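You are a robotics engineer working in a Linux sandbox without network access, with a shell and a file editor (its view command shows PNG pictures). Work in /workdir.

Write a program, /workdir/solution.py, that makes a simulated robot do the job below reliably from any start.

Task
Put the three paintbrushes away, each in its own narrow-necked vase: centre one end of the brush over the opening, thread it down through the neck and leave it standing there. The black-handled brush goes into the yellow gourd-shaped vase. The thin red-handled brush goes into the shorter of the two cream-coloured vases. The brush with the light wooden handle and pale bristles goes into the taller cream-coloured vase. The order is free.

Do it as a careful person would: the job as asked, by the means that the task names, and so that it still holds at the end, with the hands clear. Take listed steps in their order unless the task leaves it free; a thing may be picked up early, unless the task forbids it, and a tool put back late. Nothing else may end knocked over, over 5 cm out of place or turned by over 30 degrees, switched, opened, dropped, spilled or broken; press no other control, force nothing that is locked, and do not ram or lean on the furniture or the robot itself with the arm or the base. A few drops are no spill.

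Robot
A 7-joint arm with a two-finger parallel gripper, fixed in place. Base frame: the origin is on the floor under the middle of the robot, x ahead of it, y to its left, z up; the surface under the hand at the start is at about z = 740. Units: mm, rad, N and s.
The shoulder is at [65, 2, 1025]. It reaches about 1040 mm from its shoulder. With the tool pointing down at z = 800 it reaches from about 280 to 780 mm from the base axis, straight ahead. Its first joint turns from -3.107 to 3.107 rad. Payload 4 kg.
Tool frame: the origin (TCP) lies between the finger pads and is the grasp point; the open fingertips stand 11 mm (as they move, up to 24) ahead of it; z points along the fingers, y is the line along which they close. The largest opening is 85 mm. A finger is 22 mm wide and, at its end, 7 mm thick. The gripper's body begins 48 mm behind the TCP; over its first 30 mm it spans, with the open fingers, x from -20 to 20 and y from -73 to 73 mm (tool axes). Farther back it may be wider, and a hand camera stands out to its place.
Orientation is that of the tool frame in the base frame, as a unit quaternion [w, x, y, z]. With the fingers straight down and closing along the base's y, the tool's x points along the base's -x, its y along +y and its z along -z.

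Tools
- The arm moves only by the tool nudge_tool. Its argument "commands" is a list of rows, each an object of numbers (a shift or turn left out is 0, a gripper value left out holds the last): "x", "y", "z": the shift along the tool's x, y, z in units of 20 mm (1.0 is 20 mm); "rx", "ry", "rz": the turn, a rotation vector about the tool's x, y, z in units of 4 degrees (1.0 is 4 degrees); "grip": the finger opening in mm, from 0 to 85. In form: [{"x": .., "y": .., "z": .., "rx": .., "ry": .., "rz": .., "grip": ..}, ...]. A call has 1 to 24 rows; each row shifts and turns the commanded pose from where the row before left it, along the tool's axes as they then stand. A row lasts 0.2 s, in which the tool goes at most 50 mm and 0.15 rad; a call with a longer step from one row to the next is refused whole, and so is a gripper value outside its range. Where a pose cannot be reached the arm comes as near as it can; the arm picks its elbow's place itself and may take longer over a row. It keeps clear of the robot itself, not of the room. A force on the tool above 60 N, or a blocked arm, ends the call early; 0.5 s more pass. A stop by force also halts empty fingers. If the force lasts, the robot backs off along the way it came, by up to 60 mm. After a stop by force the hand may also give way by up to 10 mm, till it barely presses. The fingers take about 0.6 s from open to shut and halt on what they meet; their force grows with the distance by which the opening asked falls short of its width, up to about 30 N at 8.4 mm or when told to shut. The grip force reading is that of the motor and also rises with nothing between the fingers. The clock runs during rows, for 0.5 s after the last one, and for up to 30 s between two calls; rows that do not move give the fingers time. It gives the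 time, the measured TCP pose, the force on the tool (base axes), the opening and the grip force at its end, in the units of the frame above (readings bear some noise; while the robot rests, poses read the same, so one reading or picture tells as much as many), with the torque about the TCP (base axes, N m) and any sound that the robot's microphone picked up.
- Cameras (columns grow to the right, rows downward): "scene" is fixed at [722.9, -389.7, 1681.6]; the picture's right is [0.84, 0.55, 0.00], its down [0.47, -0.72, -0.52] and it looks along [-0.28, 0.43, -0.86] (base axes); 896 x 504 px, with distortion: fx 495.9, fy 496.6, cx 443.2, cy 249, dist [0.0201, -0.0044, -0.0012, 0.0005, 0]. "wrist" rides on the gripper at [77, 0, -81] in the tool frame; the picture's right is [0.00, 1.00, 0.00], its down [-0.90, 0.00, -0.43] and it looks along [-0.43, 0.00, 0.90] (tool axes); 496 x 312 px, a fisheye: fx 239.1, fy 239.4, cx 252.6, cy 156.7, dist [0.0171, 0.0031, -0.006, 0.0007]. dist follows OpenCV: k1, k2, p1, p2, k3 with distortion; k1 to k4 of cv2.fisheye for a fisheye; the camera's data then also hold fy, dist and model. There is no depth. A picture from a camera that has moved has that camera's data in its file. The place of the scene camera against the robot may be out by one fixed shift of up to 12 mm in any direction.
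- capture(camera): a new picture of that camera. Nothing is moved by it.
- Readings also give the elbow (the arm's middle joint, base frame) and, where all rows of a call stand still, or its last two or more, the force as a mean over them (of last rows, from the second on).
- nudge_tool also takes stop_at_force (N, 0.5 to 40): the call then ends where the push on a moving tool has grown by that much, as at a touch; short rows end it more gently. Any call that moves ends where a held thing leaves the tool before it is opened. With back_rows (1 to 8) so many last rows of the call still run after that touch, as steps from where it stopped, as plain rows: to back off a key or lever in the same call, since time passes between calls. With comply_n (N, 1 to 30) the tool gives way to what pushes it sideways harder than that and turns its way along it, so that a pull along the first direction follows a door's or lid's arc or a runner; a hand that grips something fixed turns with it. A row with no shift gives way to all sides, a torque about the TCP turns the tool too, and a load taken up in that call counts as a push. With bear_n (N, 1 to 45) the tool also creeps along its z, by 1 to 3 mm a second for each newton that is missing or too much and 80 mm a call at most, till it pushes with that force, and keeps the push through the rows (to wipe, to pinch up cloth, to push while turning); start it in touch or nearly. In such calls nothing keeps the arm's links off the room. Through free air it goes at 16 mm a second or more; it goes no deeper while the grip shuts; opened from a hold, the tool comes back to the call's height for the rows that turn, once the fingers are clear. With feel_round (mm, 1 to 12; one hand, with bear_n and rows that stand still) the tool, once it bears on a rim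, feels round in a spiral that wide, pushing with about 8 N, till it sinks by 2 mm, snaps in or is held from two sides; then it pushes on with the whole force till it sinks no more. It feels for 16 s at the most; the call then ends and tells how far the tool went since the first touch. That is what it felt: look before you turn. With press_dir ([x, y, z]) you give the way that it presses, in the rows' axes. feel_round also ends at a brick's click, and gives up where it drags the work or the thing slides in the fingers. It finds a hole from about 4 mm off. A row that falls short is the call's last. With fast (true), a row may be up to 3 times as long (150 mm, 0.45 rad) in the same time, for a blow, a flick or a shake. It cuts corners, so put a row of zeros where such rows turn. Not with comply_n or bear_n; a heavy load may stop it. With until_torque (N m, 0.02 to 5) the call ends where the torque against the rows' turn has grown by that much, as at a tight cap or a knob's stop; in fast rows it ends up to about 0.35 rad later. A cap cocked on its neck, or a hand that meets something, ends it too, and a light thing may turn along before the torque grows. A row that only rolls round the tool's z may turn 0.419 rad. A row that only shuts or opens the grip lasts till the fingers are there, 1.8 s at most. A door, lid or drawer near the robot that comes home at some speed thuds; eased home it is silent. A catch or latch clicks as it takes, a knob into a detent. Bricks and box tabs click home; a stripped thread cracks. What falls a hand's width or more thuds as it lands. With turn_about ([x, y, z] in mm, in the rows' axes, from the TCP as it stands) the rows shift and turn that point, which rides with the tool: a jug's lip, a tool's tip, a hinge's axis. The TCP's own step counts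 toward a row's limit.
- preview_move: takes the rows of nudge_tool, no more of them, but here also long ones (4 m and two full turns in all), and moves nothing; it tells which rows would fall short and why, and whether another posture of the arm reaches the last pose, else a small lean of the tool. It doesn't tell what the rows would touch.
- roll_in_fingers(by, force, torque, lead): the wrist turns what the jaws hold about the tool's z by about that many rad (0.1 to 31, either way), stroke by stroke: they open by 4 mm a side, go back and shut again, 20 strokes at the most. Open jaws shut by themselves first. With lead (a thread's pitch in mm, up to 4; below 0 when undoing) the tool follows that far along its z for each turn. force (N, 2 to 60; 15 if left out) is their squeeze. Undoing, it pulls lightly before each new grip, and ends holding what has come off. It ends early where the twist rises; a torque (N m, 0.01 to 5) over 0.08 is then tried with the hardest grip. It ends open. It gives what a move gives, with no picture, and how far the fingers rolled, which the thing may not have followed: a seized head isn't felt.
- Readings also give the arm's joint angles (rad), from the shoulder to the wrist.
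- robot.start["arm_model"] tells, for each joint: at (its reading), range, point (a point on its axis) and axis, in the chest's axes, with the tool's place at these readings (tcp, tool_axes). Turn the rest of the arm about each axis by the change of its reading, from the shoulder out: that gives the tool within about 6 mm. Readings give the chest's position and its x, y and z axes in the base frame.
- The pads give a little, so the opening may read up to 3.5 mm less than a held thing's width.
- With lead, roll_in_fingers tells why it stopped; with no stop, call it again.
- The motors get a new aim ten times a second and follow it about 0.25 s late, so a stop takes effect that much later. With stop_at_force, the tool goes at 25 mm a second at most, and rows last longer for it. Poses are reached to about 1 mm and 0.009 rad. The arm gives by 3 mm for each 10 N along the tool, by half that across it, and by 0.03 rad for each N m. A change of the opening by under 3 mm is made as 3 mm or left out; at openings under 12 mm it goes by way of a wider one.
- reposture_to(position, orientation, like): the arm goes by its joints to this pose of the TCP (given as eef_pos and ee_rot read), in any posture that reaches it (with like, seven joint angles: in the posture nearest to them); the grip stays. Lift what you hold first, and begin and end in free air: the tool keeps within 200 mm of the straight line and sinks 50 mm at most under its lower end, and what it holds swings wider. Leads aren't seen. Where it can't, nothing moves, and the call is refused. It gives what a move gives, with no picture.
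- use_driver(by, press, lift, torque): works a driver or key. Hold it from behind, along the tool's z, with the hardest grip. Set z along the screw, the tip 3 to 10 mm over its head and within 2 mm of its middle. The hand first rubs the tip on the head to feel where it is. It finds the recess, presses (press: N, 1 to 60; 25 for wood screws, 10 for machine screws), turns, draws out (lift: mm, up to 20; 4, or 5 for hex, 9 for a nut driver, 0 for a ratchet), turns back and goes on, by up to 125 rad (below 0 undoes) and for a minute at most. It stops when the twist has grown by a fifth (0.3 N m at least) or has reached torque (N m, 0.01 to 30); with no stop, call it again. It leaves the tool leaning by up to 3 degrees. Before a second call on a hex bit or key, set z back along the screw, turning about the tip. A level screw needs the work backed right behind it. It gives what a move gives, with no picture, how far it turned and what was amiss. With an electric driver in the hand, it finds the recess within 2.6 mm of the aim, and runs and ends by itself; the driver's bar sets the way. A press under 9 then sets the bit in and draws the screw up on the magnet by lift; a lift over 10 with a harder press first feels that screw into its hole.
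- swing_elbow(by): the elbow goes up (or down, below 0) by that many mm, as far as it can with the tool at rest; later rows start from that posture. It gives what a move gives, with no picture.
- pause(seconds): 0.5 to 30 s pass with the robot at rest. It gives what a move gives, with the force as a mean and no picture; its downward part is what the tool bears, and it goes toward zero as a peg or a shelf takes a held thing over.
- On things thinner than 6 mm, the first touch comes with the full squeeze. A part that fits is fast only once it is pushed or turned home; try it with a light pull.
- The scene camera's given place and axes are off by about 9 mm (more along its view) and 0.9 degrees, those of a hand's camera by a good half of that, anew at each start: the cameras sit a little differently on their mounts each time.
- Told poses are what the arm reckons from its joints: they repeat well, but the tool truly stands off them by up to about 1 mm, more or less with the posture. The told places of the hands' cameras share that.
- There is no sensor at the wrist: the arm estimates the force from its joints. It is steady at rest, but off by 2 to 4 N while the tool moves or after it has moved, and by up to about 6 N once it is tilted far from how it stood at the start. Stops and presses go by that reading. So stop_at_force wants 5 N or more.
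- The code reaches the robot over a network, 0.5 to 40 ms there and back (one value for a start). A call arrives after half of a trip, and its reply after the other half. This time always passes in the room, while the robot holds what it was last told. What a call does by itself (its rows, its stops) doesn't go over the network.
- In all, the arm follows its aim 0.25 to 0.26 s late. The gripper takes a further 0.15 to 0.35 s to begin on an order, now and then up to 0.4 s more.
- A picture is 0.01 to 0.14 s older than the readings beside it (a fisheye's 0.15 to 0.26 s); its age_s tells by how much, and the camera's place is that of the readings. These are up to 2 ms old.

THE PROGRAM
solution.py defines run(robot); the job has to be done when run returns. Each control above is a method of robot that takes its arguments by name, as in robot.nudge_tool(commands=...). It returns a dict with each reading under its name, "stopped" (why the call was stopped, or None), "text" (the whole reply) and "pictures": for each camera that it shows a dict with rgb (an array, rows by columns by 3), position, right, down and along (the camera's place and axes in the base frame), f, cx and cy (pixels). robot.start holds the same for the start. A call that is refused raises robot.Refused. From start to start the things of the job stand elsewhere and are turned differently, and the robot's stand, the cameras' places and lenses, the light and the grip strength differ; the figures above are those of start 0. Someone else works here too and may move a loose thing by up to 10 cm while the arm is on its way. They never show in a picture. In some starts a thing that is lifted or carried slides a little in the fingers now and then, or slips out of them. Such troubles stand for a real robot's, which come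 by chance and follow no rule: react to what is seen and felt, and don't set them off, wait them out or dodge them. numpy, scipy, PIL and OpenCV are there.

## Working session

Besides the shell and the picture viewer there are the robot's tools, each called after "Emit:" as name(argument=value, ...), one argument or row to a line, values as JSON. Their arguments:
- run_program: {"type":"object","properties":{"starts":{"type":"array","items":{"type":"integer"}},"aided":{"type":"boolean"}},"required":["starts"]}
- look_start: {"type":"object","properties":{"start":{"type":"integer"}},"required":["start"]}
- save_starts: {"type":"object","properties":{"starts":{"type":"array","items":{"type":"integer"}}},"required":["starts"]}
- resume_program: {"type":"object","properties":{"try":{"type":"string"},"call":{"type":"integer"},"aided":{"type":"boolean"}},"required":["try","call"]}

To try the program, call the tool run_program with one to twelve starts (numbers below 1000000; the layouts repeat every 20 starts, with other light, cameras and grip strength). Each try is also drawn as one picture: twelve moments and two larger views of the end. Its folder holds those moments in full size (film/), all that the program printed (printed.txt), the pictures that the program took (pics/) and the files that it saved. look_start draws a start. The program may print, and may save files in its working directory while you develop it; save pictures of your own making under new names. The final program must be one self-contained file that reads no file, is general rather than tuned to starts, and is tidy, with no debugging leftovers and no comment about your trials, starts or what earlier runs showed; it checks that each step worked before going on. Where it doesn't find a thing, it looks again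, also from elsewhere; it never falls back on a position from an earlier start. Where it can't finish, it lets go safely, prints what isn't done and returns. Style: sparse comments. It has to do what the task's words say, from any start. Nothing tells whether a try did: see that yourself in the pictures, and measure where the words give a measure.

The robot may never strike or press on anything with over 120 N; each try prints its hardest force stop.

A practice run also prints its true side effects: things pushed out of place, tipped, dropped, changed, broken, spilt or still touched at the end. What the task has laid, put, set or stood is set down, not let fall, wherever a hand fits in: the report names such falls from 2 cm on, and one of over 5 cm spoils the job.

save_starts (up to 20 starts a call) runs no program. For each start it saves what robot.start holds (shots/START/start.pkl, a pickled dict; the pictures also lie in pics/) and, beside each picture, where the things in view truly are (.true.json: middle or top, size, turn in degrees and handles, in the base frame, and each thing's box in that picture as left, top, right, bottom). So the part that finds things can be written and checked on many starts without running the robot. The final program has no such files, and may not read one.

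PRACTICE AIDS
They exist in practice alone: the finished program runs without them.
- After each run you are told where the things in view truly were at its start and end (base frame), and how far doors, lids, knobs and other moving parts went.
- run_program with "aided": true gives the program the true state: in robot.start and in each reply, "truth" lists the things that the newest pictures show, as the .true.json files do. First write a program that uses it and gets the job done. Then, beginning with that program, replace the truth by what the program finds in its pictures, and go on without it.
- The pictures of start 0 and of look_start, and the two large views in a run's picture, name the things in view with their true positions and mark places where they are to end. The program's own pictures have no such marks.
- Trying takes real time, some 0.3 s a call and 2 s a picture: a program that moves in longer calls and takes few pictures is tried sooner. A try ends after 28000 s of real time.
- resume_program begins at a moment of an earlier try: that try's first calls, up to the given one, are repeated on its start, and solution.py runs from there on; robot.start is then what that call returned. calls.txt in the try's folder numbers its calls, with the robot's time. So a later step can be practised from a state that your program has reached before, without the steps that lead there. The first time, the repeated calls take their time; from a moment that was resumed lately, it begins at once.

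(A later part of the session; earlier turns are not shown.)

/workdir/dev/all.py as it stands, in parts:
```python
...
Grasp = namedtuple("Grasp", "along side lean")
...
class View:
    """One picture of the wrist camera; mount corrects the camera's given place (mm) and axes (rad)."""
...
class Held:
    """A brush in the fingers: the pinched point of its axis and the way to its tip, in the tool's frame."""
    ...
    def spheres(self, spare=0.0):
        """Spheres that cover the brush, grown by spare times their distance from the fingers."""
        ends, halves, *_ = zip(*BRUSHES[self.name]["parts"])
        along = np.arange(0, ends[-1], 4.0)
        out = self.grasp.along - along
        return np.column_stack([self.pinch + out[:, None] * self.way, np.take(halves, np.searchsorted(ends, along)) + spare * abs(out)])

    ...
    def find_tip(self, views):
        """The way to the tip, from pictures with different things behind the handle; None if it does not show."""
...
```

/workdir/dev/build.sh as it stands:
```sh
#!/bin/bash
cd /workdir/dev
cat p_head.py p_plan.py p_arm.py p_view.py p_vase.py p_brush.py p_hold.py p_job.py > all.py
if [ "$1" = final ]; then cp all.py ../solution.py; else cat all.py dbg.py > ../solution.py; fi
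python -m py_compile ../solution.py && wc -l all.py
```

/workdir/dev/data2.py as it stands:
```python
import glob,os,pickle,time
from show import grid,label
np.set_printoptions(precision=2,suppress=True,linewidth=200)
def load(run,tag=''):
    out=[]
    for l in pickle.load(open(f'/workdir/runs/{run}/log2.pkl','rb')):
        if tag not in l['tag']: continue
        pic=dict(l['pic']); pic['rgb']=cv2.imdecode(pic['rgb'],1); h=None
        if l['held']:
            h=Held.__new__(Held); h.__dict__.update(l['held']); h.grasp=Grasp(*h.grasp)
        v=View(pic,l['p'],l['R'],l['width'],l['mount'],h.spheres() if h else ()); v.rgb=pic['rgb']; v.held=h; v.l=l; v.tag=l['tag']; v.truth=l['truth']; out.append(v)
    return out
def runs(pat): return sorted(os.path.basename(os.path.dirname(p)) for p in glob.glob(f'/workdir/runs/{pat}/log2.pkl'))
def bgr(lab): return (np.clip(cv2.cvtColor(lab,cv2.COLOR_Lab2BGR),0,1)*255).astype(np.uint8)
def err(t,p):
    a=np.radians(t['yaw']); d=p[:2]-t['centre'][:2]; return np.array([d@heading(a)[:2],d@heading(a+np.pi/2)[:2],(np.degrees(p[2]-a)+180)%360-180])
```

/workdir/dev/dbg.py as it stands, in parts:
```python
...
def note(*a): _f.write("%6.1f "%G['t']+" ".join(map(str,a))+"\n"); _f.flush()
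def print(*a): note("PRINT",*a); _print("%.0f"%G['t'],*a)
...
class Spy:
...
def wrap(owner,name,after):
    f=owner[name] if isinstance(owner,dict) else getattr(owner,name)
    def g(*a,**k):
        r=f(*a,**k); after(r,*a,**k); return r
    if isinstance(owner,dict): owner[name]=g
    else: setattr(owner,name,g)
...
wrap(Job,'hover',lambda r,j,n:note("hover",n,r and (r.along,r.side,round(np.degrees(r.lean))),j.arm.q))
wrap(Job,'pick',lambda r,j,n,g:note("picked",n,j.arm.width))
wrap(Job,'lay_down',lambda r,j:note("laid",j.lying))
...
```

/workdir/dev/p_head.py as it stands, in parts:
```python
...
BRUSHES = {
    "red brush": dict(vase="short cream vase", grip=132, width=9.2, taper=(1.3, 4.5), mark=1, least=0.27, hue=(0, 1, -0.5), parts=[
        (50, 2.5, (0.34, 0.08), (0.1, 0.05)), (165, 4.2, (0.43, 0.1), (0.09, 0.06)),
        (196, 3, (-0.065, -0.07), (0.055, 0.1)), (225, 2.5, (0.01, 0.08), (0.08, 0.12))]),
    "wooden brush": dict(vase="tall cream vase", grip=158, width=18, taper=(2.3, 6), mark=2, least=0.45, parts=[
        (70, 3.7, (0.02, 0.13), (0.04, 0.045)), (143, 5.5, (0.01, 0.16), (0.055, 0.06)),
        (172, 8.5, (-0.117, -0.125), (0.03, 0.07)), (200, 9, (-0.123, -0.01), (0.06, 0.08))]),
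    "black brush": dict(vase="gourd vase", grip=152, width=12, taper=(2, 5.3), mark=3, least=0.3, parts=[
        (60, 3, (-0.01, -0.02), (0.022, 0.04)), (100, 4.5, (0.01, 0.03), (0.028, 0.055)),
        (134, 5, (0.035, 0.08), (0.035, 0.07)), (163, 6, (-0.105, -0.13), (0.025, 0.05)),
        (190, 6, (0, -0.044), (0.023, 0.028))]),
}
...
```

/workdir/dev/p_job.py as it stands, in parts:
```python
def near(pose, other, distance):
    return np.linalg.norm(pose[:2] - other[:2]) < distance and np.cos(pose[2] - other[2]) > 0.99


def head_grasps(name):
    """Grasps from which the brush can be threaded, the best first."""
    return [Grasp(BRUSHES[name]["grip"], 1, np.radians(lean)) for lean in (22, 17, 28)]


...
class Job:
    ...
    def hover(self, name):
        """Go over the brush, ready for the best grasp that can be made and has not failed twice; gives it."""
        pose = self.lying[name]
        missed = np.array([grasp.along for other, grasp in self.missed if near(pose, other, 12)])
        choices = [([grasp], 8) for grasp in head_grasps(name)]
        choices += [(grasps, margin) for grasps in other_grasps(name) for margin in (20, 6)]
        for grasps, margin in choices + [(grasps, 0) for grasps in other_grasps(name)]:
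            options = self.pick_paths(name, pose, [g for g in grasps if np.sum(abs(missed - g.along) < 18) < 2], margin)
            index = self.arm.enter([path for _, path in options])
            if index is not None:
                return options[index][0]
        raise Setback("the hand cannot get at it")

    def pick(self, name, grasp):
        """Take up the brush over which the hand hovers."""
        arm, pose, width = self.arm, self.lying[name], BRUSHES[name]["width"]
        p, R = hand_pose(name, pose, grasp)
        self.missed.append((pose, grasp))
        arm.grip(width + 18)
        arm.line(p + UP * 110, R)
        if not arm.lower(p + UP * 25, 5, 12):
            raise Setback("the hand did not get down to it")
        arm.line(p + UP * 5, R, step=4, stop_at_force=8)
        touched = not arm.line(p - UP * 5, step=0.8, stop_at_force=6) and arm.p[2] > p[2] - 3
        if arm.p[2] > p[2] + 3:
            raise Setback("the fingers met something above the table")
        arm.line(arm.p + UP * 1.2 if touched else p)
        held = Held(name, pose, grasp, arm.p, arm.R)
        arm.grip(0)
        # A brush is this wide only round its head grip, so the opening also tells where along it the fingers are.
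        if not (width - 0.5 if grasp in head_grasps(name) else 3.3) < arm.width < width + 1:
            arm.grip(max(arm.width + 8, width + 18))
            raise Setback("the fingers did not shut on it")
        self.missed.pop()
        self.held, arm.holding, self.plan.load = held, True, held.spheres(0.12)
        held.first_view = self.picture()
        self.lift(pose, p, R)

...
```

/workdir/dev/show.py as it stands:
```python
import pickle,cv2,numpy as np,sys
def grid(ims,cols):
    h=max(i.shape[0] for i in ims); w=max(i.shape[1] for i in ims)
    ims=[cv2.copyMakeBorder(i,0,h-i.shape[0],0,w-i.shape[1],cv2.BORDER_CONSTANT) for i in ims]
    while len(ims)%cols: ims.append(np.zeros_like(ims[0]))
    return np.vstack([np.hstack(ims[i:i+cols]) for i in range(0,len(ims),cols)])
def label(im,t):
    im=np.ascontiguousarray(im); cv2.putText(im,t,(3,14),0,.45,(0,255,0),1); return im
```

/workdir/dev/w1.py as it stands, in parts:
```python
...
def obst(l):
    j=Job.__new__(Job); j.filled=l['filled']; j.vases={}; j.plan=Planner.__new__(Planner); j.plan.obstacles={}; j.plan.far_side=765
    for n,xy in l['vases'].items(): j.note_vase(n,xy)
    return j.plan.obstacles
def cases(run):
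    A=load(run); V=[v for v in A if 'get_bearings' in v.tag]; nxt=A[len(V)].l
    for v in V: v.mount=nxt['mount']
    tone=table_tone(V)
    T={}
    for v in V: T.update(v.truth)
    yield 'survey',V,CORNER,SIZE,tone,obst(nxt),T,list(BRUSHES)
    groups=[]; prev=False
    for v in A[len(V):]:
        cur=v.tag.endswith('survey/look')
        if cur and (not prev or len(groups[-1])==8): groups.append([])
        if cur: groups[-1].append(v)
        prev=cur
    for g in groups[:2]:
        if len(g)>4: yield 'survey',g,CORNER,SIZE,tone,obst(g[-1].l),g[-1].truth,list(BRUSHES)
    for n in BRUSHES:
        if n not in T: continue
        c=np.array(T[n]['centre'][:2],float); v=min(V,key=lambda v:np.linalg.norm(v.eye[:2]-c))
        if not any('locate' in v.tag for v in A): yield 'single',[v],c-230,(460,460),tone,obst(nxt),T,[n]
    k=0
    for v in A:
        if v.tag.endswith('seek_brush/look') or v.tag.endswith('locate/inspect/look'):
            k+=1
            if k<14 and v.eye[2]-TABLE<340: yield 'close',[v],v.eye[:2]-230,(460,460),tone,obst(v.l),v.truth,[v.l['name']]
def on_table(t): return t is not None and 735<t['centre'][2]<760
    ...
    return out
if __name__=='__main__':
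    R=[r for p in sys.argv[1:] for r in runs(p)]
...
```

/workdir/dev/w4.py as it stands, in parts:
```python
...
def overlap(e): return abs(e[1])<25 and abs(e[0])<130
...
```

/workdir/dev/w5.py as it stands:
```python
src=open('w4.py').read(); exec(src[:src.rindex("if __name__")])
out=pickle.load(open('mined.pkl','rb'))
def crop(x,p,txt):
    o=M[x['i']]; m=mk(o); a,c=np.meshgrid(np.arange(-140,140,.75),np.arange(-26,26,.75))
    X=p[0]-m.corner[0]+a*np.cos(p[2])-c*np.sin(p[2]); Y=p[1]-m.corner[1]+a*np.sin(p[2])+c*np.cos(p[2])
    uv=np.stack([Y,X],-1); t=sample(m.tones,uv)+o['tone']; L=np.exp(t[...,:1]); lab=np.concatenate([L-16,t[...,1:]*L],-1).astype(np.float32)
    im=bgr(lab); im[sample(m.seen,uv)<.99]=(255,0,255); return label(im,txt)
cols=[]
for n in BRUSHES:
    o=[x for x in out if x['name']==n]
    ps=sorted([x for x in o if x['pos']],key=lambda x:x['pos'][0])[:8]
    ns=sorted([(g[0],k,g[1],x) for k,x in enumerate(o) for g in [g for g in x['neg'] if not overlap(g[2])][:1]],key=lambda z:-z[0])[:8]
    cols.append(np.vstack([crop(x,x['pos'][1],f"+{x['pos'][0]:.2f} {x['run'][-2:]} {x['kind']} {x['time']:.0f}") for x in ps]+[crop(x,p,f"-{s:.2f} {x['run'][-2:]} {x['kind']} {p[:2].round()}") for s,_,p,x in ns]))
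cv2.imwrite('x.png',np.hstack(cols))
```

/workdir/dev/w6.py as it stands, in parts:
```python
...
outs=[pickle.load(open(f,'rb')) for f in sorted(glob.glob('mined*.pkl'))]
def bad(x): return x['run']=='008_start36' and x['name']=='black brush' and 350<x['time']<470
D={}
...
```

```bash
cd /workdir/runs && awk '$1>80 && $1<480' 010_start50/notes.txt | cut -c1-170 | grep -v " lower\| mouth" | sed 's/the force on the tool changed by as much as was asked; the commanded pose now lies on the r.\?//'; grep -c MISFOUND 010*/notes.txt | tr '\n' ' '; grep -c refused 010*/notes.txt | tr '\n' ' '
```

```text
  81.5 find black brush (461, 461) 0.53 [-1.8  1.   1.9] next 0.26
  90.9 hover black brush (152, 1, 22) [ 1.   1.  -0.2  0.7  0.5  1.7  1.1]
 102.0 stop stopped in row 11: [467.0, 460.6, 765.6] [1.3, 0.1, 0.9]
 108.1 stop stopped in row 7: the held thing left the tool; the commanded pose is now the measured one [467.9, 460.2, 954.5] [0.2, -0.2, -1.0]
 108.1 PRINT black brush: it slipped out of the fingers
 109.4 moved black brush [487.0, 527.0, 745.0] [512.0, 535.0, 745.0] 107.0 90
 115.1 find black brush (461, 461) 0.53 [ 0.3 -1.4  0.7] next 0.25
 119.0 find black brush (461, 461) 0.57 [ 0.9 -0.9  0.4] next 0.25
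 123.7 find black brush (461, 461) 0.51 [ 0.2 -1.   0.4] next 0.23
 125.6 hover black brush (114.0, 1, -12) [ 0.8  1.  -0.   0.5 -0.2  1.5  1.1]
 137.1 stop stopped in row 12: [506.9, 554.1, 764.9] [0.6, 0.5, 0.5]
 143.3 picked black brush 11.0
 158.1 laid {'red brush': array([ 390.2, -125.3,    0.7]), 'wooden brush': array([324.4, 545.7,   5. ]), 'black brush': array([530. , 350. ,   2.1])}
 162.1 find black brush (461, 461) 0.48 [-1.8 -1.1  2.7] next 0.21
 164.9 hover black brush (152, 1, 22) [1.  0.8 0.2 0.9 0.3 1.5 1.2]
 176.5 stop stopped in row 13: [502.8, 397.0, 765.6] [0.9, 0.2, 0.1]
 179.8 PRINT black brush: the fingers did not shut on it
 187.2 find black brush (461, 461) 0.47 [-0.7 -1.6 -0.3] next 0.19
 190.1 hover black brush (152, 1, 22) [1.  0.8 0.1 0.9 0.3 1.5 1.2]
 201.5 stop stopped in row 13: [502.9, 397.6, 765.5] [1.0, 0.0, 0.5]
 204.5 PRINT black brush: the fingers did not shut on it
 211.9 find black brush (461, 461) 0.46 [-1.1 -1.4  2.1] next 0.22
 214.0 hover black brush (114.0, 1, -12) [ 0.5  0.7 -0.1  1.1 -0.2  1.3  1.6]
 225.6 stop stopped in row 12: [525.3, 363.0, 765.1] [1.0, -0.3, 0.9]
 231.8 picked black brush 11.0
 246.8 laid {'red brush': array([ 390.2, -125.3,    0.7]), 'wooden brush': array([324.4, 545.7,   5. ]), 'black brush': array([500. , 350. ,   2.1])}
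 251.5 find black brush (461, 461) 0.44 [-1.4 -0.8  1.6] next 0.26
 254.4 hover black brush (152, 1, 22) [1.  0.8 0.2 1.  0.3 1.5 1.2]
 265.7 stop stopped in row 12: [472.0, 397.8, 765.7] [0.5, 0.0, 1.2]
 268.7 PRINT black brush: the fingers did not shut on it
 276.2 find black brush (461, 461) 0.42 [-2.  -1.1  0.3] next 0.23
 279.1 hover black brush (152, 1, 22) [1.  0.8 0.  1.  0.3 1.5 1.1]
 290.5 stop stopped in row 12: [473.4, 398.2, 765.6] [0.2, -1.1, 0.6]
 293.5 PRINT black brush: the fingers did not shut on it
 301.7 find black brush (461, 461) 0.42 [-2.2 -1.6  4. ] next 0.20
 303.6 hover black brush (114.0, 1, -12) [ 0.6  0.7  0.   1.2 -0.2  1.3  1.7]
 315.7 stop stopped in row 13: [495.7, 362.5, 764.8] [-0.1, -1.0, 1.9]
 322.1 picked black brush 11.0
 337.0 laid {'red brush': array([ 390.2, -125.3,    0.7]), 'wooden brush': array([324.4, 545.7,   5. ]), 'black brush': array([500. , 350. ,   2.1])}
 341.3 find black brush (461, 461) 0.45 [-2.4 -1.9 -0.2] next 0.26
 343.2 hover black brush (114.0, 1, -12) [ 0.6  0.7 -0.1  1.2 -0.2  1.2  1.5]
 354.9 stop stopped in row 13: [492.2, 367.5, 764.9] [0.7, 0.0, 1.3]
 361.0 picked black brush 11.0
 374.5 laid {'red brush': array([ 390.2, -125.3,    0.7]), 'wooden brush': array([324.4, 545.7,   5. ]), 'black brush': array([530. , 320. ,   1.6])}
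 378.5 find black brush (461, 461) 0.31 [-1.5 -1.   0. ] next 0.20
 381.8 hover black brush (152, 1, 17) [0.8 1.  0.1 0.6 0.1 1.8 0.8]
 393.0 stop stopped in row 13: [531.1, 380.1, 765.3] [0.6, -1.3, 1.7]
 396.2 PRINT black brush: the fingers did not shut on it
 403.6 find black brush (461, 461) 0.34 [-1.  -1.   0.3] next 0.21
 407.2 hover black brush (152, 1, 22) [0.9 1.1 0.3 0.4 0.  1.9 0.9]
 418.9 stop stopped in row 13: [532.4, 381.4, 765.6] [0.2, -0.1, 0.2]
 422.1 PRINT black brush: the fingers did not shut on it
 429.6 find black brush (461, 461) 0.32 [-0.3 -5.   3.9] next 0.21
 431.2 hover black brush (114.0, 1, -12) [ 0.5  0.7  0.   1.2 -0.2  1.2  1.2]
 442.4 stop stopped in row 12: [536.8, 341.4, 764.9] [0.2, -0.8, 2.2]
 444.5 moved black brush [533.0, 322.0, 745.0] [538.0, 322.0, 745.0] 94.0 96
 448.6 picked black brush 11.0
 463.1 laid {'red brush': array([ 390.2, -125.3,    0.7]), 'wooden brush': array([324.4, 545.7,   5. ]), 'black brush': array([530. , 350. ,   2.1])}
 467.7 find black brush (461, 461) 0.45 [-1.4 -2.   0.1] next 0.22
 470.4 hover black brush (114.0, 1, -12) [ 0.6  0.7  0.   1.1 -0.2  1.3  1.6]
010_start40/notes.txt:0 010_start41/notes.txt:0 010_start42/notes.txt:0 010_start43/notes.txt:0 010_start44/notes.txt:0 010_start45/notes.txt:0 010_start46/notes.txt:0 010_start47/notes.txt:0 010_start48/notes.txt:0 010_start49/notes.txt:0 010_start50/notes.txt:0 010_start51/notes.txt:0 010_start40/notes.txt:0 010_start41/notes.txt:2 010_start42/notes.txt:2 010_start43/notes.txt:0 010_start44/notes.txt:0 010_start45/notes.txt:0 010_start46/notes.txt:2 010_start47/notes.txt:0 010_start48/notes.txt:0 010_start49/notes.txt:0 010_start50/notes.txt:0 010_start51/notes.txt:2 
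```

```bash
cd /workdir/dev && python - <<'E'
def sub(f,a,b):
    s=open(f).read(); assert s.count(a)==1,(f,a,s.count(a)); open(f,'w').write(s.replace(a,b))
sub('p_job.py','''        missed = np.array([grasp.along for other, grasp in self.missed if near(pose, other, 12)])
''','''        missed = np.array([grasp.along for other, grasp, _ in self.missed if near(pose, other, 12)])
''')
sub('p_job.py','''        self.missed.append((pose, grasp))
''','''        # The opening tells where along the brush the fingers are; on its side it gives another, the same each time.
        expected = np.array([width] + [opening for other, _, opening in self.missed if near(pose, other, 12)])
        self.missed.append((pose, grasp, 0))
''')
sub('p_job.py','''        # A brush is this wide only round its head grip, so the opening also tells where along it the fingers are.
        if not (width - 0.5 if grasp in head_grasps(name) else 3.3) < arm.width < width + 1:
''','''        self.missed[-1] = pose, grasp, arm.width
        if not 3.3 < arm.width < width + 2 or (grasp in head_grasps(name) and abs(expected - arm.width).min() > 0.5):
''')
sub('dbg.py',"wrap(Job,'pick',","wrap(Arm,'grip',lambda r,a,w:w==0 and note('shut',a.width))\nwrap(Job,'pick',")
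E
./build.sh; sed -i 's/if k<14 and/if k<30 and/' w1.py; python w1.py '010*'; python w4.py; python w5.py
```

```text
1076 all.py
red brush survey 31 pos [0.46 0.46 0.54 0.54 0.55 0.59] 0.71 neg [0.18 0.18 0.18 0.17 0.17] missed 0 beaten 1 err [4.   3.49 1.15]
red brush single 14 pos [0.42 0.58 0.61 0.63 0.64 0.71] 0.72 neg [0.18 0.16 0.16 0.16 0.15] missed 0 beaten 1 err [3.35 3.33 0.96]
red brush close 28 pos [0.6  0.61 0.66 0.67 0.67 0.68] 0.72 neg [0.19 0.16 0.15 0.15 0.14] missed 0 beaten 0 err [3.65 2.95 1.15]
wooden brush survey 30 pos [0.6  0.63 0.63 0.68 0.68 0.72] 0.77 neg [0.52 0.52 0.42 0.39 0.39] missed 0 beaten 0 err [3.   4.79 1.88]
wooden brush single 14 pos [0.6  0.71 0.73 0.73 0.74 0.74] 0.75 neg [0.37 0.36 0.36 0.34 0.34] missed 0 beaten 0 err [3.35 2.92 2.11]
wooden brush close 52 pos [0.48 0.53 0.56 0.56 0.57 0.62] 0.76 neg [0.41 0.4  0.39 0.38 0.38] missed 0 beaten 0 err [2.46 2.4  2.01]
black brush survey 32 pos [0.36 0.39 0.4  0.42 0.45 0.46] 0.52 neg [0.31 0.3  0.29 0.29 0.29] missed 0 beaten 0 err [2.06 4.14 3.98]
black brush single 14 pos [0.31 0.41 0.48 0.5  0.51 0.53] 0.57 neg [0.29 0.27 0.26 0.25 0.24] missed 0 beaten 0 err [3.19 4.15 4.44]
black brush close 25 pos [0.17 0.23 0.25 0.27 0.32 0.38] 0.53 neg [0.32 0.28 0.28 0.28 0.28] missed 4 beaten 4 err [3.8  3.19 2.01]multiprocessing.pool.RemoteTraceback: 
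"""
Traceback (most recent call last):
  File "/workdir/dev/w1.py", line 36, in maps
    for kind,V,corner,size,tone,ob,T,names in cases(run):
                                              ~~~~~^^^^^
  File "/workdir/dev/w1.py", line 14, in cases
    yield 'survey',V,CORNER,SIZE,tone,obst(nxt),T,list(BRUSHES)
                                      ~~~~^^^^^
  File "/workdir/dev/w1.py", line 6, in obst
    for n,xy in l['vases'].items(): j.note_vase(n,xy)
                                    ~~~~~~~~~~~^^^^^^
  File "<string>", line 766, in note_vase
AttributeError: 'Job' object has no attribute 'unseen'
"""

The above exception was the direct cause of the following exception:

Traceback (most recent call last):
  File "/workdir/dev/w1.py", line 42, in <module>
    with mp.Pool(2) as P_: out=sum(P_.map(maps,R),[])
                                   ~~~~~~^^^^^^^^
AttributeError: 'Job' object has no attribute 'unseen'
```

View /workdir/dev/x.png

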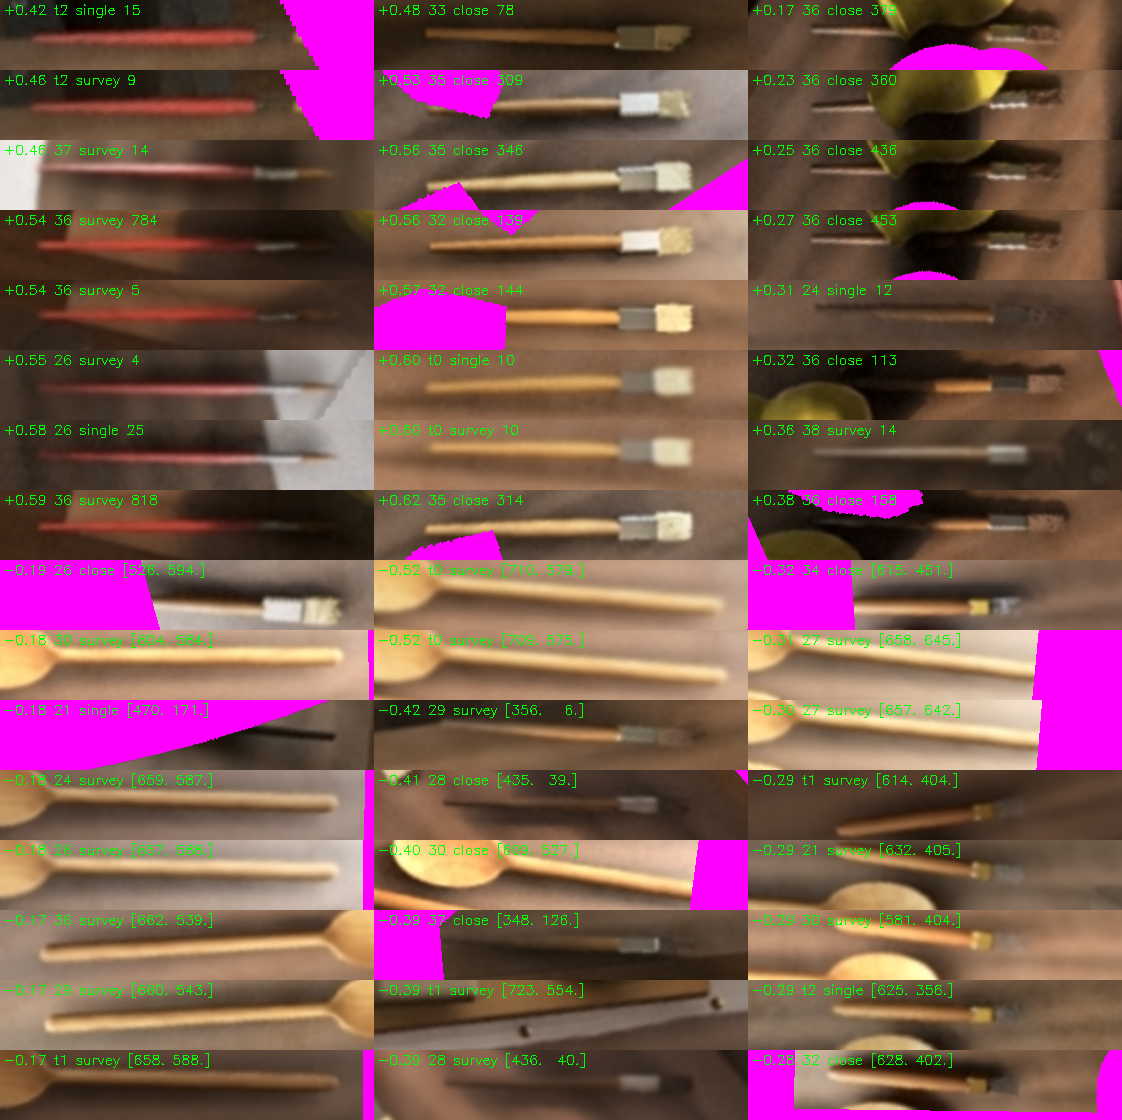

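```bash
cd /workdir/dev && sed -i "s/j.vases={}; j.plan/j.vases={}; j.unseen={}; j.plan/" w1.py && python w1.py '010*' && python w4.py && python w5.py; awk '$1>480' ../runs/010_start50/notes.txt | grep "find black\|PRINT\|=====\|hover" | cut -c1-120 | head -50
```

```text
107 12
red brush survey 12 pos [0.61 0.63 0.66 0.67 0.68 0.7 ] 0.73 neg [0.18 0.18 0.17 0.17 0.17] missed 0 beaten 0 err [2.91 2.61 0.99]
red brush close 21 pos [0.45 0.56 0.63 0.66 0.68 0.69] 0.74 neg [0.18 0.17 0.17 0.16 0.16] missed 0 beaten 0 err [3.   2.45 1.43]
wooden brush survey 12 pos [0.63 0.72 0.75 0.76 0.77 0.77] 0.78 neg [0.37 0.37 0.36 0.33 0.31] missed 0 beaten 0 err [2.47 2.05 2.13]
wooden brush close 24 pos [0.71 0.73 0.74 0.74 0.75 0.76] 0.81 neg [0.44 0.39 0.38 0.38 0.38] missed 0 beaten 0 err [2.   2.1  1.15]
black brush survey 12 pos [0.43 0.47 0.47 0.47 0.47 0.48] 0.49 neg [0.28 0.27 0.26 0.25 0.25] missed 0 beaten 0 err [1.   4.13 4.  ]
black brush close 38 pos [0.3  0.31 0.32 0.34 0.41 0.41] 0.48 neg [0.28 0.28 0.27 0.26 0.26] missed 0 beaten 0 err [2.01 2.85 3.52]
 501.4 ===== red brush
 515.7 hover red brush (132, 1, 22) [0.  0.4 0.1 1.7 0.2 1.3 0.7]
 582.6 ===== wooden brush
 597.4 hover wooden brush (158, 1, 22) [ 0.9  0.5  0.   1.6 -0.4  0.9 -2. ]
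 618.1 PRINT wooden brush: it slipped out of the fingers
 636.1 hover wooden brush (158, 1, 22) [ 0.7  0.7  0.   1.2 -0.4  1.1 -1.9]
 653.0 PRINT wooden brush: it slipped out of the fingers
 677.2 hover wooden brush (158, 1, 22) [ 0.7  0.7  0.   1.2 -0.4  1.1 -1.9]
 738.8 ===== black brush
 743.1 find black brush (461, 461) 0.45 [-1.9 -0.9  3.3] next 0.34
 746.5 hover black brush (114.0, -1, -12) [ 0.9  0.7  0.1  1.1  0.1  1.3 -1.8]
 781.0 find black brush (461, 461) 0.45 [-0.9  5.4 -3. ] next 0.26
 782.6 hover black brush (114.0, -1, -12) [ 0.8  0.7  0.   1.1  0.2  1.4 -1.9]
 817.6 find black brush (461, 461) 0.44 [-1.4 -1.1  3.9] next 0.24
 819.1 hover black brush (114.0, -1, -12) [ 0.8  0.7  0.   1.1  0.2  1.3 -1.8]
 853.8 find black brush (461, 461) 0.41 [-0.4  5.9 -3.3] next 0.25
 855.5 hover black brush (114.0, -1, -12) [ 0.8  0.7  0.   1.1  0.2  1.4 -1.9]
 890.8 find black brush (461, 461) 0.47 [-0.6  4.8 -1.9] next 0.25
 892.3 hover black brush (114.0, -1, -12) [ 0.8  0.7  0.   1.1  0.2  1.4 -1.9]
 926.9 find black brush (461, 461) 0.45 [-0.1  5.6 -3.1] next 0.23
 928.4 hover black brush (114.0, -1, -12) [ 0.8  0.7  0.   1.1  0.2  1.4 -1.9]
 962.5 find black brush (461, 461) 0.45 [-2.  -0.3  3.1] next 0.25
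 964.0 hover black brush (114.0, -1, -12) [ 0.8  0.7  0.   1.1  0.2  1.3 -1.8]
 998.5 find black brush (461, 461) 0.46 [-1.7 -0.9  4.1] next 0.25
1000.0 hover black brush (114.0, -1, -12) [ 0.8  0.7  0.   1.1  0.2  1.3 -1.8]
1034.7 find black brush (461, 461) 0.46 [-2.   4.3 -2.1] next 0.25
1036.4 hover black brush (114.0, -1, -12) [ 0.8  0.7  0.   1.1  0.2  1.4 -1.9]
1071.2 find black brush (461, 461) 0.45 [-0.8  4.9 -2.9] next 0.24
1072.7 hover black brush (114.0, -1, -12) [ 0.8  0.7  0.   1.1  0.2  1.4 -1.9]
1107.7 find black brush (461, 461) 0.43 [-0.7  5.4 -2.6] next 0.25
1109.4 hover black brush (114.0, -1, -12) [ 0.8  0.7  0.   1.1  0.2  1.4 -1.9]
1144.6 find black brush (461, 461) 0.43 [-0.3  5.8 -3. ] next 0.24
1146.1 hover black brush (114.0, -1, -12) [ 0.8  0.7  0.   1.1  0.2  1.4 -1.9]
1180.8 find black brush (461, 461) 0.45 [-0.2  5.2 -2.6] next 0.22
1182.4 hover black brush (114.0, -1, -12) [ 0.8  0.7  0.   1.1  0.2  1.4 -1.9]
1218.3 find black brush (461, 461) 0.45 [-1.   5.  -2.3] next 0.25
1219.8 hover black brush (114.0, -1, -12) [ 0.8  0.7  0.   1.1  0.2  1.4 -1.9]
1251.0 PRINT Not done: the black brush is not in the gourd vase.
```

View /workdir/dev/x.png

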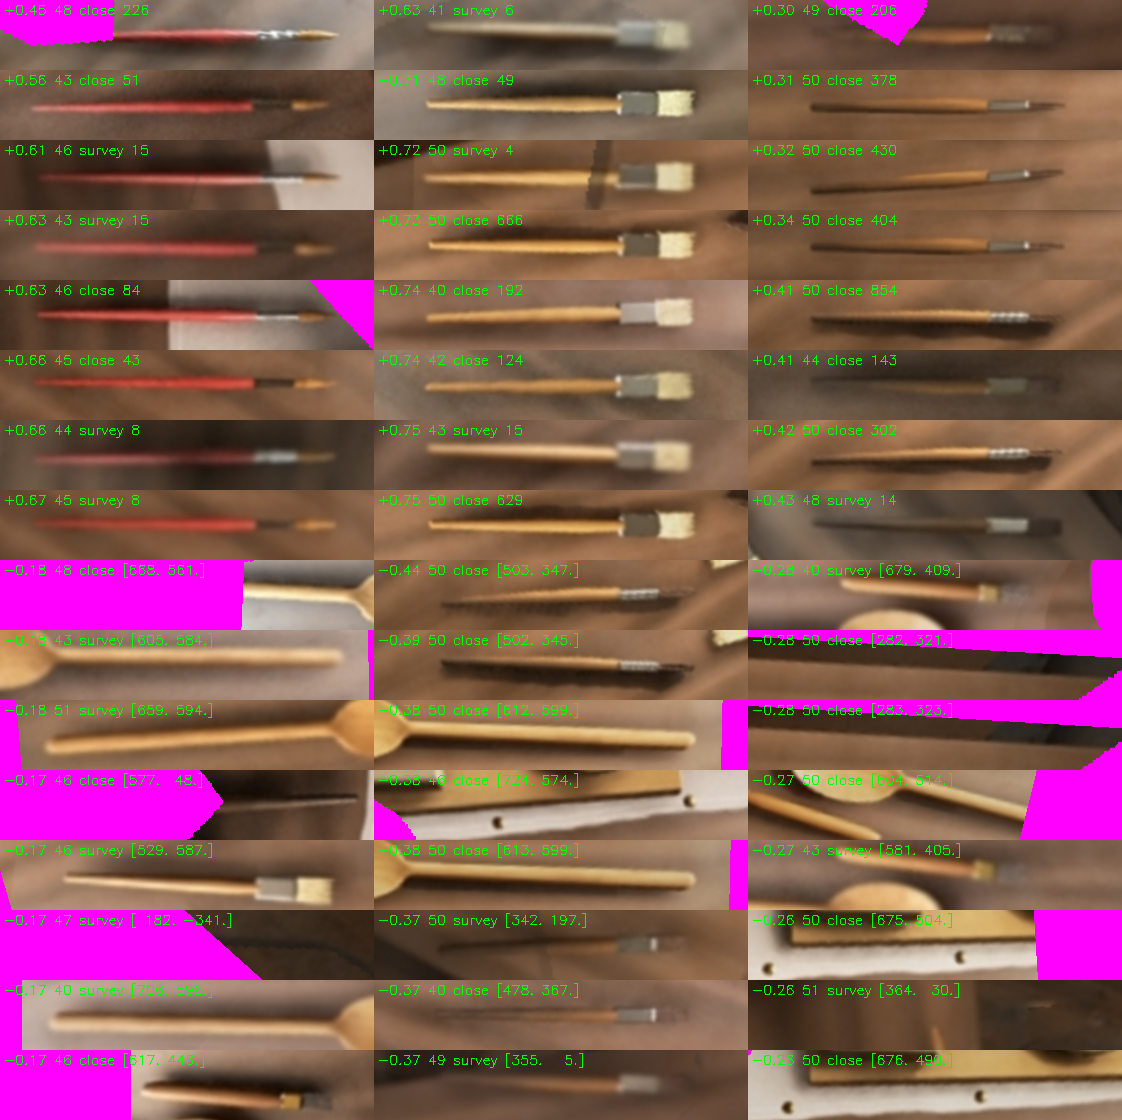

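```bash
cd /workdir/dev && sed -i 's/        self.missed.pop()/        self.missed.clear()/' p_job.py && ./build.sh && mv maps.pkl mapsB.pkl && sed -i 's/if k<30 and/if k<14 and/' w1.py && python w1.py '006*' '007*' '008*' && cat > w9.py <<'E'
src=open('w4.py').read(); exec(src[:src.rindex("if __name__")])
M=[o for o in M+pickle.load(open('mapsB.pkl','rb')) if 'black brush' in o['names'] and not(o['run']=='008_start36' and 350<o['time']<470)]
for o in M: o['names']=['black brush']
n='black brush'; base=list(BRUSHES[n]['parts'])
for h in [(3,4.5,5,6,6),(3,4.5,5,5,4.5),(3,4.5,5,4.5,4.5),(2.5,4,5,5,3.5)]:
    BRUSHES[n]['parts']=[(p[0],k,*p[2:]) for p,k in zip(base,h)]
    with mp.Pool(2) as P_: o=sum(P_.map(mine,range(len(M))),[])
    ps=np.sort([x['pos'][0] for x in o if x['pos']]); ns=-np.sort([-max([g[0] for g in x['neg'] if not overlap(g[2])],default=0) for x in o])
    e=np.array([x['pos'][2] for x in o if x['pos']]); lat=np.abs(e[:,1]+np.radians(e[:,2])*57)
    print(h,len(ps),'pos',ps[:8],np.median(ps).round(2),'neg',ns[:6],'missed',sum(not x['pos'][3] for x in o if x['pos']),'err',np.percentile(abs(e),95,0),np.percentile(lat,[95,100]))
E
python w9.py
```

```text
1076 all.py
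223 50
(3, 4.5, 5, 6, 6) 117 pos [0.3  0.31 0.31 0.32 0.32 0.34 0.36 0.38] 0.51 neg [0.32 0.31 0.3  0.29 0.29 0.29] missed 0 err [2.06 3.82 3.78] [3.34 4.06]
(3, 4.5, 5, 5, 4.5) 117 pos [0.29 0.32 0.32 0.34 0.35 0.35 0.35 0.37] 0.5 neg [0.31 0.3  0.29 0.29 0.29 0.28] missed 1 err [2.05 3.9  4.41] [3.09 4.35]
(3, 4.5, 5, 4.5, 4.5) 117 pos [0.29 0.32 0.32 0.34 0.36 0.36 0.36 0.36] 0.49 neg [0.31 0.3  0.29 0.29 0.29 0.28] missed 1 err [2.07 3.9  3.67] [3.34 4.69]
(2.5, 4, 5, 5, 3.5) 117 pos [0.28 0.31 0.31 0.34 0.35 0.35 0.36 0.36] 0.49 neg [0.31 0.3  0.29 0.29 0.29 0.28] missed 0 err [2.05 3.92 3.5 ] [3.11 4.69]
```

```bash
cd /workdir/dev && sed -i 's/(163, 6, (-0.105/(163, 5, (-0.105/; s/(190, 6, (0, -0.044/(190, 5, (0, -0.044/; s/mark=3, least=0.3,/mark=3, least=0.29,/' p_head.py && ./build.sh && awk '$2>107 && $2<116' ../runs/010_start50/calls.txt
```

```text
1076 all.py
64 108.1 s nudge_tool
65 109.4 s nudge_tool
66 111.1 s nudge_tool
67 114.1 s reposture_to
68 115.1 s pause
69 115.1 s capture
```

Emit:
resume_program(
  try="010_start50",
  call=66,
  aided=true,
)

```text
start 50: the program ran to its end; ended at 637 s after 335 calls; force stops 0; side effects: none; picture: runs/011_start50/film.png
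truly, at the start (base frame, mm): black engobe brush middle [343.0, 200.0, 746.0], turned 61.0 degrees; gourd vase middle [545.0, 87.0, 815.0], turned 148.0 degrees; slatted pine stand middle [1977.0, -815.0, 617.0], turned -90.0 degrees; art brush middle [390.0, -124.0, 744.0], turned 41.0 degrees; bone-dry bud vase middle [645.0, -168.0, 798.0], turned -77.0 degrees; slip brush middle [326.0, 548.0, 746.0], turned -77.0 degrees; oatmeal glazed vase middle [459.0, 235.0, 815.0], turned -102.0 degrees
truly, at the end (base frame, mm): black engobe brush middle [547.0, 83.0, 840.0], turned -55.0 degrees; gourd vase middle [545.0, 87.0, 815.0], turned 148.0 degrees; slatted pine stand middle [1977.0, -815.0, 617.0], turned -90.0 degrees; art brush middle [633.0, -164.0, 858.0], turned 159.0 degrees; bone-dry bud vase middle [645.0, -168.0, 798.0], turned -77.0 degrees; slip brush middle [453.0, 241.0, 846.0], turned 145.0 degrees; oatmeal glazed vase middle [459.0, 235.0, 815.0], turned -102.0 degrees
372 black brush: the fingers did not shut on it
421 black brush: its tip does not show
467 black brush: the fingers did not shut on it
517 black brush: its tip does not show
561 black brush: the fingers did not shut on it
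```

```bash
cd /workdir/dev && awk '$1>360' ../runs/011_start50/notes.txt | grep -v "stop \|vase gourd\|hover" | cut -c1-130; cat > x1.py <<'E'
exec(open('all.py').read()); exec(open('data2.py').read())
ims=[]
A=load('011_start50')
for v in A:
    if v.held and v.held.name=='black brush' and v.l['time']>380 and 'face' not in v.tag and 'lay' not in v.tag and v.held.grasp.along==152:
        im=cv2.resize(v.rgb[100:312,200:320,::-1],None,fx=2.5,fy=2.5,interpolation=cv2.INTER_CUBIC)
        ims.append(label(im,f"t{v.l['time']:.0f} {v.tag[-14:]} {v.width:.1f}"))
print(len(ims),(A[-1].eye-A[-1].p)@A[-1].R); cv2.imwrite('x.png',grid(ims[:5]+ims[-1:],6))
E
python x1.py
```

```text
 364.3 lower True [-0.4  0.4  0. ]
 371.2 moved black brush [470.0, 409.0, 745.0] [465.0, 406.0, 746.0] 118.0 89
 371.2 shut 7.6
 372.5 PRINT black brush: the fingers did not shut on it
 380.9 find black brush (461, 461) 0.49 [-2.6 -2.7  5.2] next 0.25
 390.8 lower True [ 1.   0.9 -0.5]
 397.6 shut 7.6
 401.8 picked black brush 7.6
 421.2 tip 5.1 clear 1.0 angle 29.2 was 22.0 skew -0.003 true 22.0 HIDDEN
 421.2 follow 0.44 0.38 0.8
 421.2 PRINT black brush: its tip does not show
 437.6 lower True [-0.8  1.4  3.6]
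 440.9 laid {'black brush': array([530. , 290. ,   2.1])}
 448.3 find black brush (461, 461) 0.48 [-1.9 -1.7  4.3] next 0.25
 459.1 lower True [-0.1 -0.9  0.8]
 465.6 shut 7.6
 466.9 PRINT black brush: the fingers did not shut on it
 475.8 find black brush (461, 461) 0.48 [-2.9 -1.2  3.1] next 0.25
 486.6 lower True [-1.3 -0.8  0. ]
 493.6 shut 7.6
 497.7 picked black brush 7.6
 516.9 tip 14.0 clear 1.0 angle 17.2 was 22.2 skew -0.006 true 22.2 HIDDEN
 516.9 follow 0.67 0.49 3.2
 516.9 PRINT black brush: its tip does not show
 532.5 lower True [0.5 0.4 0. ]
 535.5 laid {'black brush': array([500. , 320. ,   2.1])}
 542.5 find black brush (461, 461) 0.46 [-1.2 -1.3  3.6] next 0.23
 553.5 lower True [ 0.4 -0.1  0.9]
 560.0 shut 7.6
 561.1 PRINT black brush: the fingers did not shut on it
 570.0 find black brush (461, 461) 0.44 [-2.6 -0.8  3.7] next 0.23
 581.1 lower True [ 0.1 -0.2  0.2]
 587.8 shut 7.6
 592.0 picked black brush 7.6
 613.0 tip 16.6 clear 1.0 angle 16.4 was 21.9 skew 0.000 true 21.9 HIDDEN
 613.0 follow 0.57 0.49 -0.8
 613.0 follow 0.57 0.49 -0.8
 616.6 lower True [ 0.9 -0.4  0.2]
 617.6 mouth gourd vase 1.51
 617.6 follow 0.82 0.82 0.0
 620.8 lower True [0.1 1.2 0.3]
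 624.0 lower True [-0.6  0.3 -0.3]
 636.7 change gourd vase 0.58 (array([-0.4,  0. ]), np.float64(0.6333285672134569))
 636.7 end black brush [ 2. -4. 25.] 89
16 [ 81.    -1.3  -85.06]
```

View /workdir/dev/x.png

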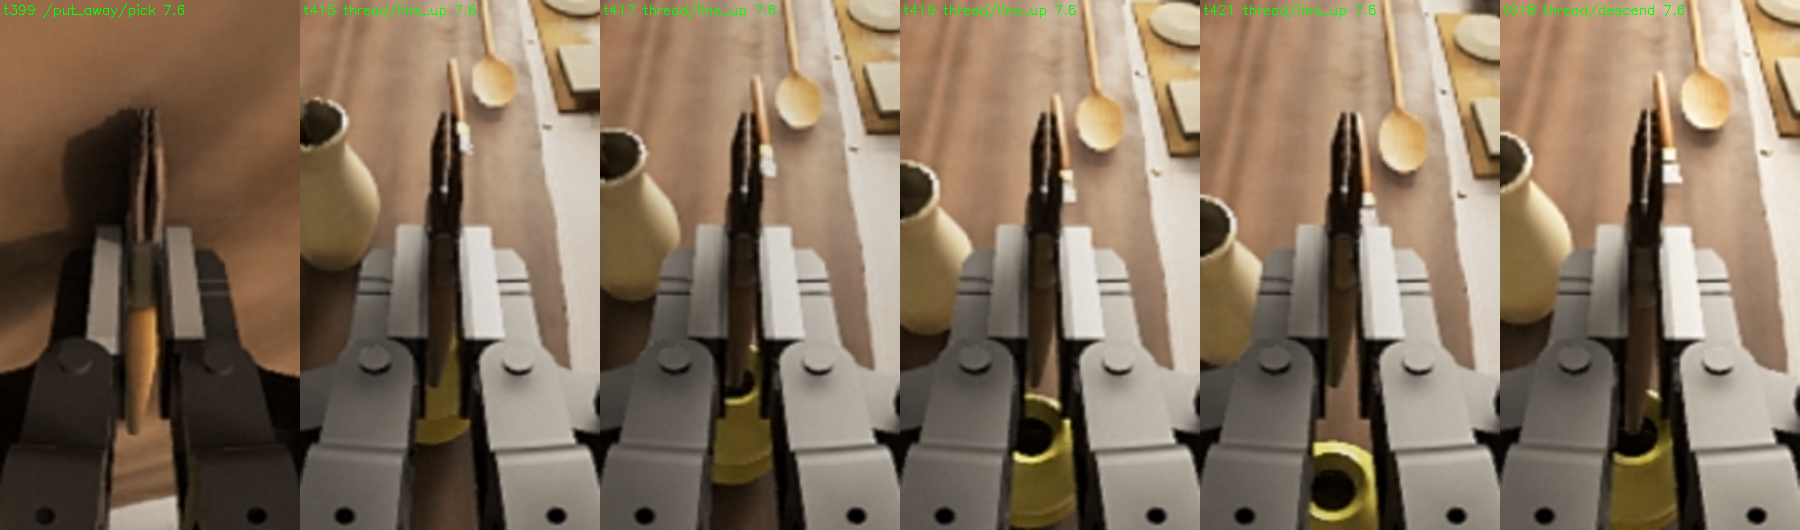

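```bash
cd /workdir/dev && cat > t1.py <<'E'
exec(open('all.py').read()); exec(open('data2.py').read())
import sys
if not os.path.exists('sweeps2.pkl') or len(sys.argv)>1:
    S=[]
    for run in runs('007*')+runs('008*')+runs('01*'):
        L=[l for l in pickle.load(open(f'/workdir/runs/{run}/log2.pkl','rb')) if l['tag'].endswith('line_up')]
        for i in range(0,len(L)-3,4):
            if L[i+3]['time']-L[i]['time']<12: S.append((run,L[i:i+4]))
    pickle.dump(S,open('sweeps2.pkl','wb'))
S=pickle.load(open('sweeps2.pkl','rb'))
def mkv(l):
    pic=dict(l['pic']); pic['rgb']=cv2.imdecode(pic['rgb'],1)
    h=Held.__new__(Held); h.__dict__.update(l['held']); h.grasp=Grasp(*h.grasp)
    v=View(pic,l['p'],l['R'],l['width'],l['mount'],h.spheres()); v.rgb=pic['rgb']; v.held=h; v.l=l; return v
ang=lambda w:np.degrees(np.arcsin(w[2]))
R={}
for run,L in S:
    V=[mkv(l) for l in L]; h=V[-1].held; t=L[-1]['truth'].get(h.name)
    if not t: continue
    r=h.find_tip(V); true=ang(h.way)+t['tilt']-90; odd=abs(V[-1].width-BRUSHES[h.name]['width'])>.5
    if not odd: R.setdefault(h.name,[]).append((ang(h.dbg[1])-true,h.dbg[0],h.dbg[2],r is None))
    if odd or r is None or abs(ang(r)-true)>2.2: print(run,h.name,'t%.0f w%.1f'%(L[-1]['time'],V[-1].width),'found %.1f true %.1f was %.1f'%(ang(h.dbg[1]),true,ang(h.way)),'score %.1f clear %.2f'%(h.dbg[0],h.dbg[2]),r is None and 'NONE' or '')
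for n,r in R.items():
    r=np.array(r); ok=r[:,3]==0; print(n,len(r),ok.sum(),'err',r[ok,0].mean().round(2),r[ok,0].std().round(2),'scores',np.sort(r[:,1])[:5],'clear',np.sort(r[:,2])[:6])
E
python t1.py x
```

```text
007_start21 black brush t70 w11.9 found 18.8 true 20.0 was 22.0 score 26.6 clear 0.00 NONE
007_start21 red brush t126 w9.2 found 23.2 true 21.8 was 21.8 score 18.1 clear 0.00 NONE
007_start21 red brush t135 w9.2 found 20.4 true 21.4 was 16.4 score 15.2 clear 0.00 NONE
007_start21 wooden brush t219 w18.1 found 18.4 true 21.1 was 22.1 score 47.3 clear 1.00 
007_start28 red brush t204 w8.7 found 24.0 true 21.8 was 26.8 score 27.2 clear 1.00 
008_start31 red brush t272 w9.2 found 30.0 true 22.8 was 21.8 score 17.5 clear 0.00 NONE
008_start33 black brush t291 w10.8 found 25.4 true 17.9 was 16.9 score 37.7 clear 1.00 
008_start33 black brush t304 w10.8 found 25.0 true 17.4 was 25.4 score 39.8 clear 1.00 
008_start35 wooden brush t454 w18.0 found 23.2 true 21.0 was 22.0 score 57.5 clear 1.00 
008_start36 black brush t76 w10.8 found 27.4 true 18.1 was 17.1 score 19.7 clear 1.00 NONE
008_start36 black brush t86 w10.8 found 27.8 true 18.4 was 27.4 score 20.4 clear 1.00 NONE
008_start36 red brush t883 w9.1 found 32.8 true 29.0 was 22.0 score 18.0 clear 0.78 
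008_start36 red brush t895 w9.1 found 34.8 true 28.8 was 32.8 score 17.6 clear 0.00 NONE
008_start36 red brush t904 w8.7 found 33.2 true 29.2 was 24.2 score 17.7 clear 0.72 
008_start36 red brush t914 w8.7 found 35.2 true 29.2 was 33.2 score 17.2 clear 0.00 NONE
008_start36 red brush t930 w8.7 found 32.8 true 29.0 was 22.0 score 17.6 clear 0.00 NONE
011_start50 black brush t421 w7.6 found 29.2 true 22.0 was 22.0 score 5.1 clear 1.00 NONE
011_start50 black brush t517 w7.6 found 17.2 true 22.2 was 22.2 score 14.0 clear 1.00 NONE
011_start50 black brush t613 w7.6 found 16.4 true 21.9 was 21.9 score 16.6 clear 1.00 NONE
red brush 53 47 err 0.76 0.91 scores [15.25 17.24 17.55 17.55 17.64] clear [0. 0. 0. 0. 0. 0.]
wooden brush 36 36 err -0.55 0.74 scores [32.89 37.56 44.8  44.98 45.4 ] clear [1. 1. 1. 1. 1. 1.]
black brush 35 34 err -0.69 0.43 scores [26.64 29.65 35.59 40.32 41.94] clear [0. 1. 1. 1. 1. 1.]
```

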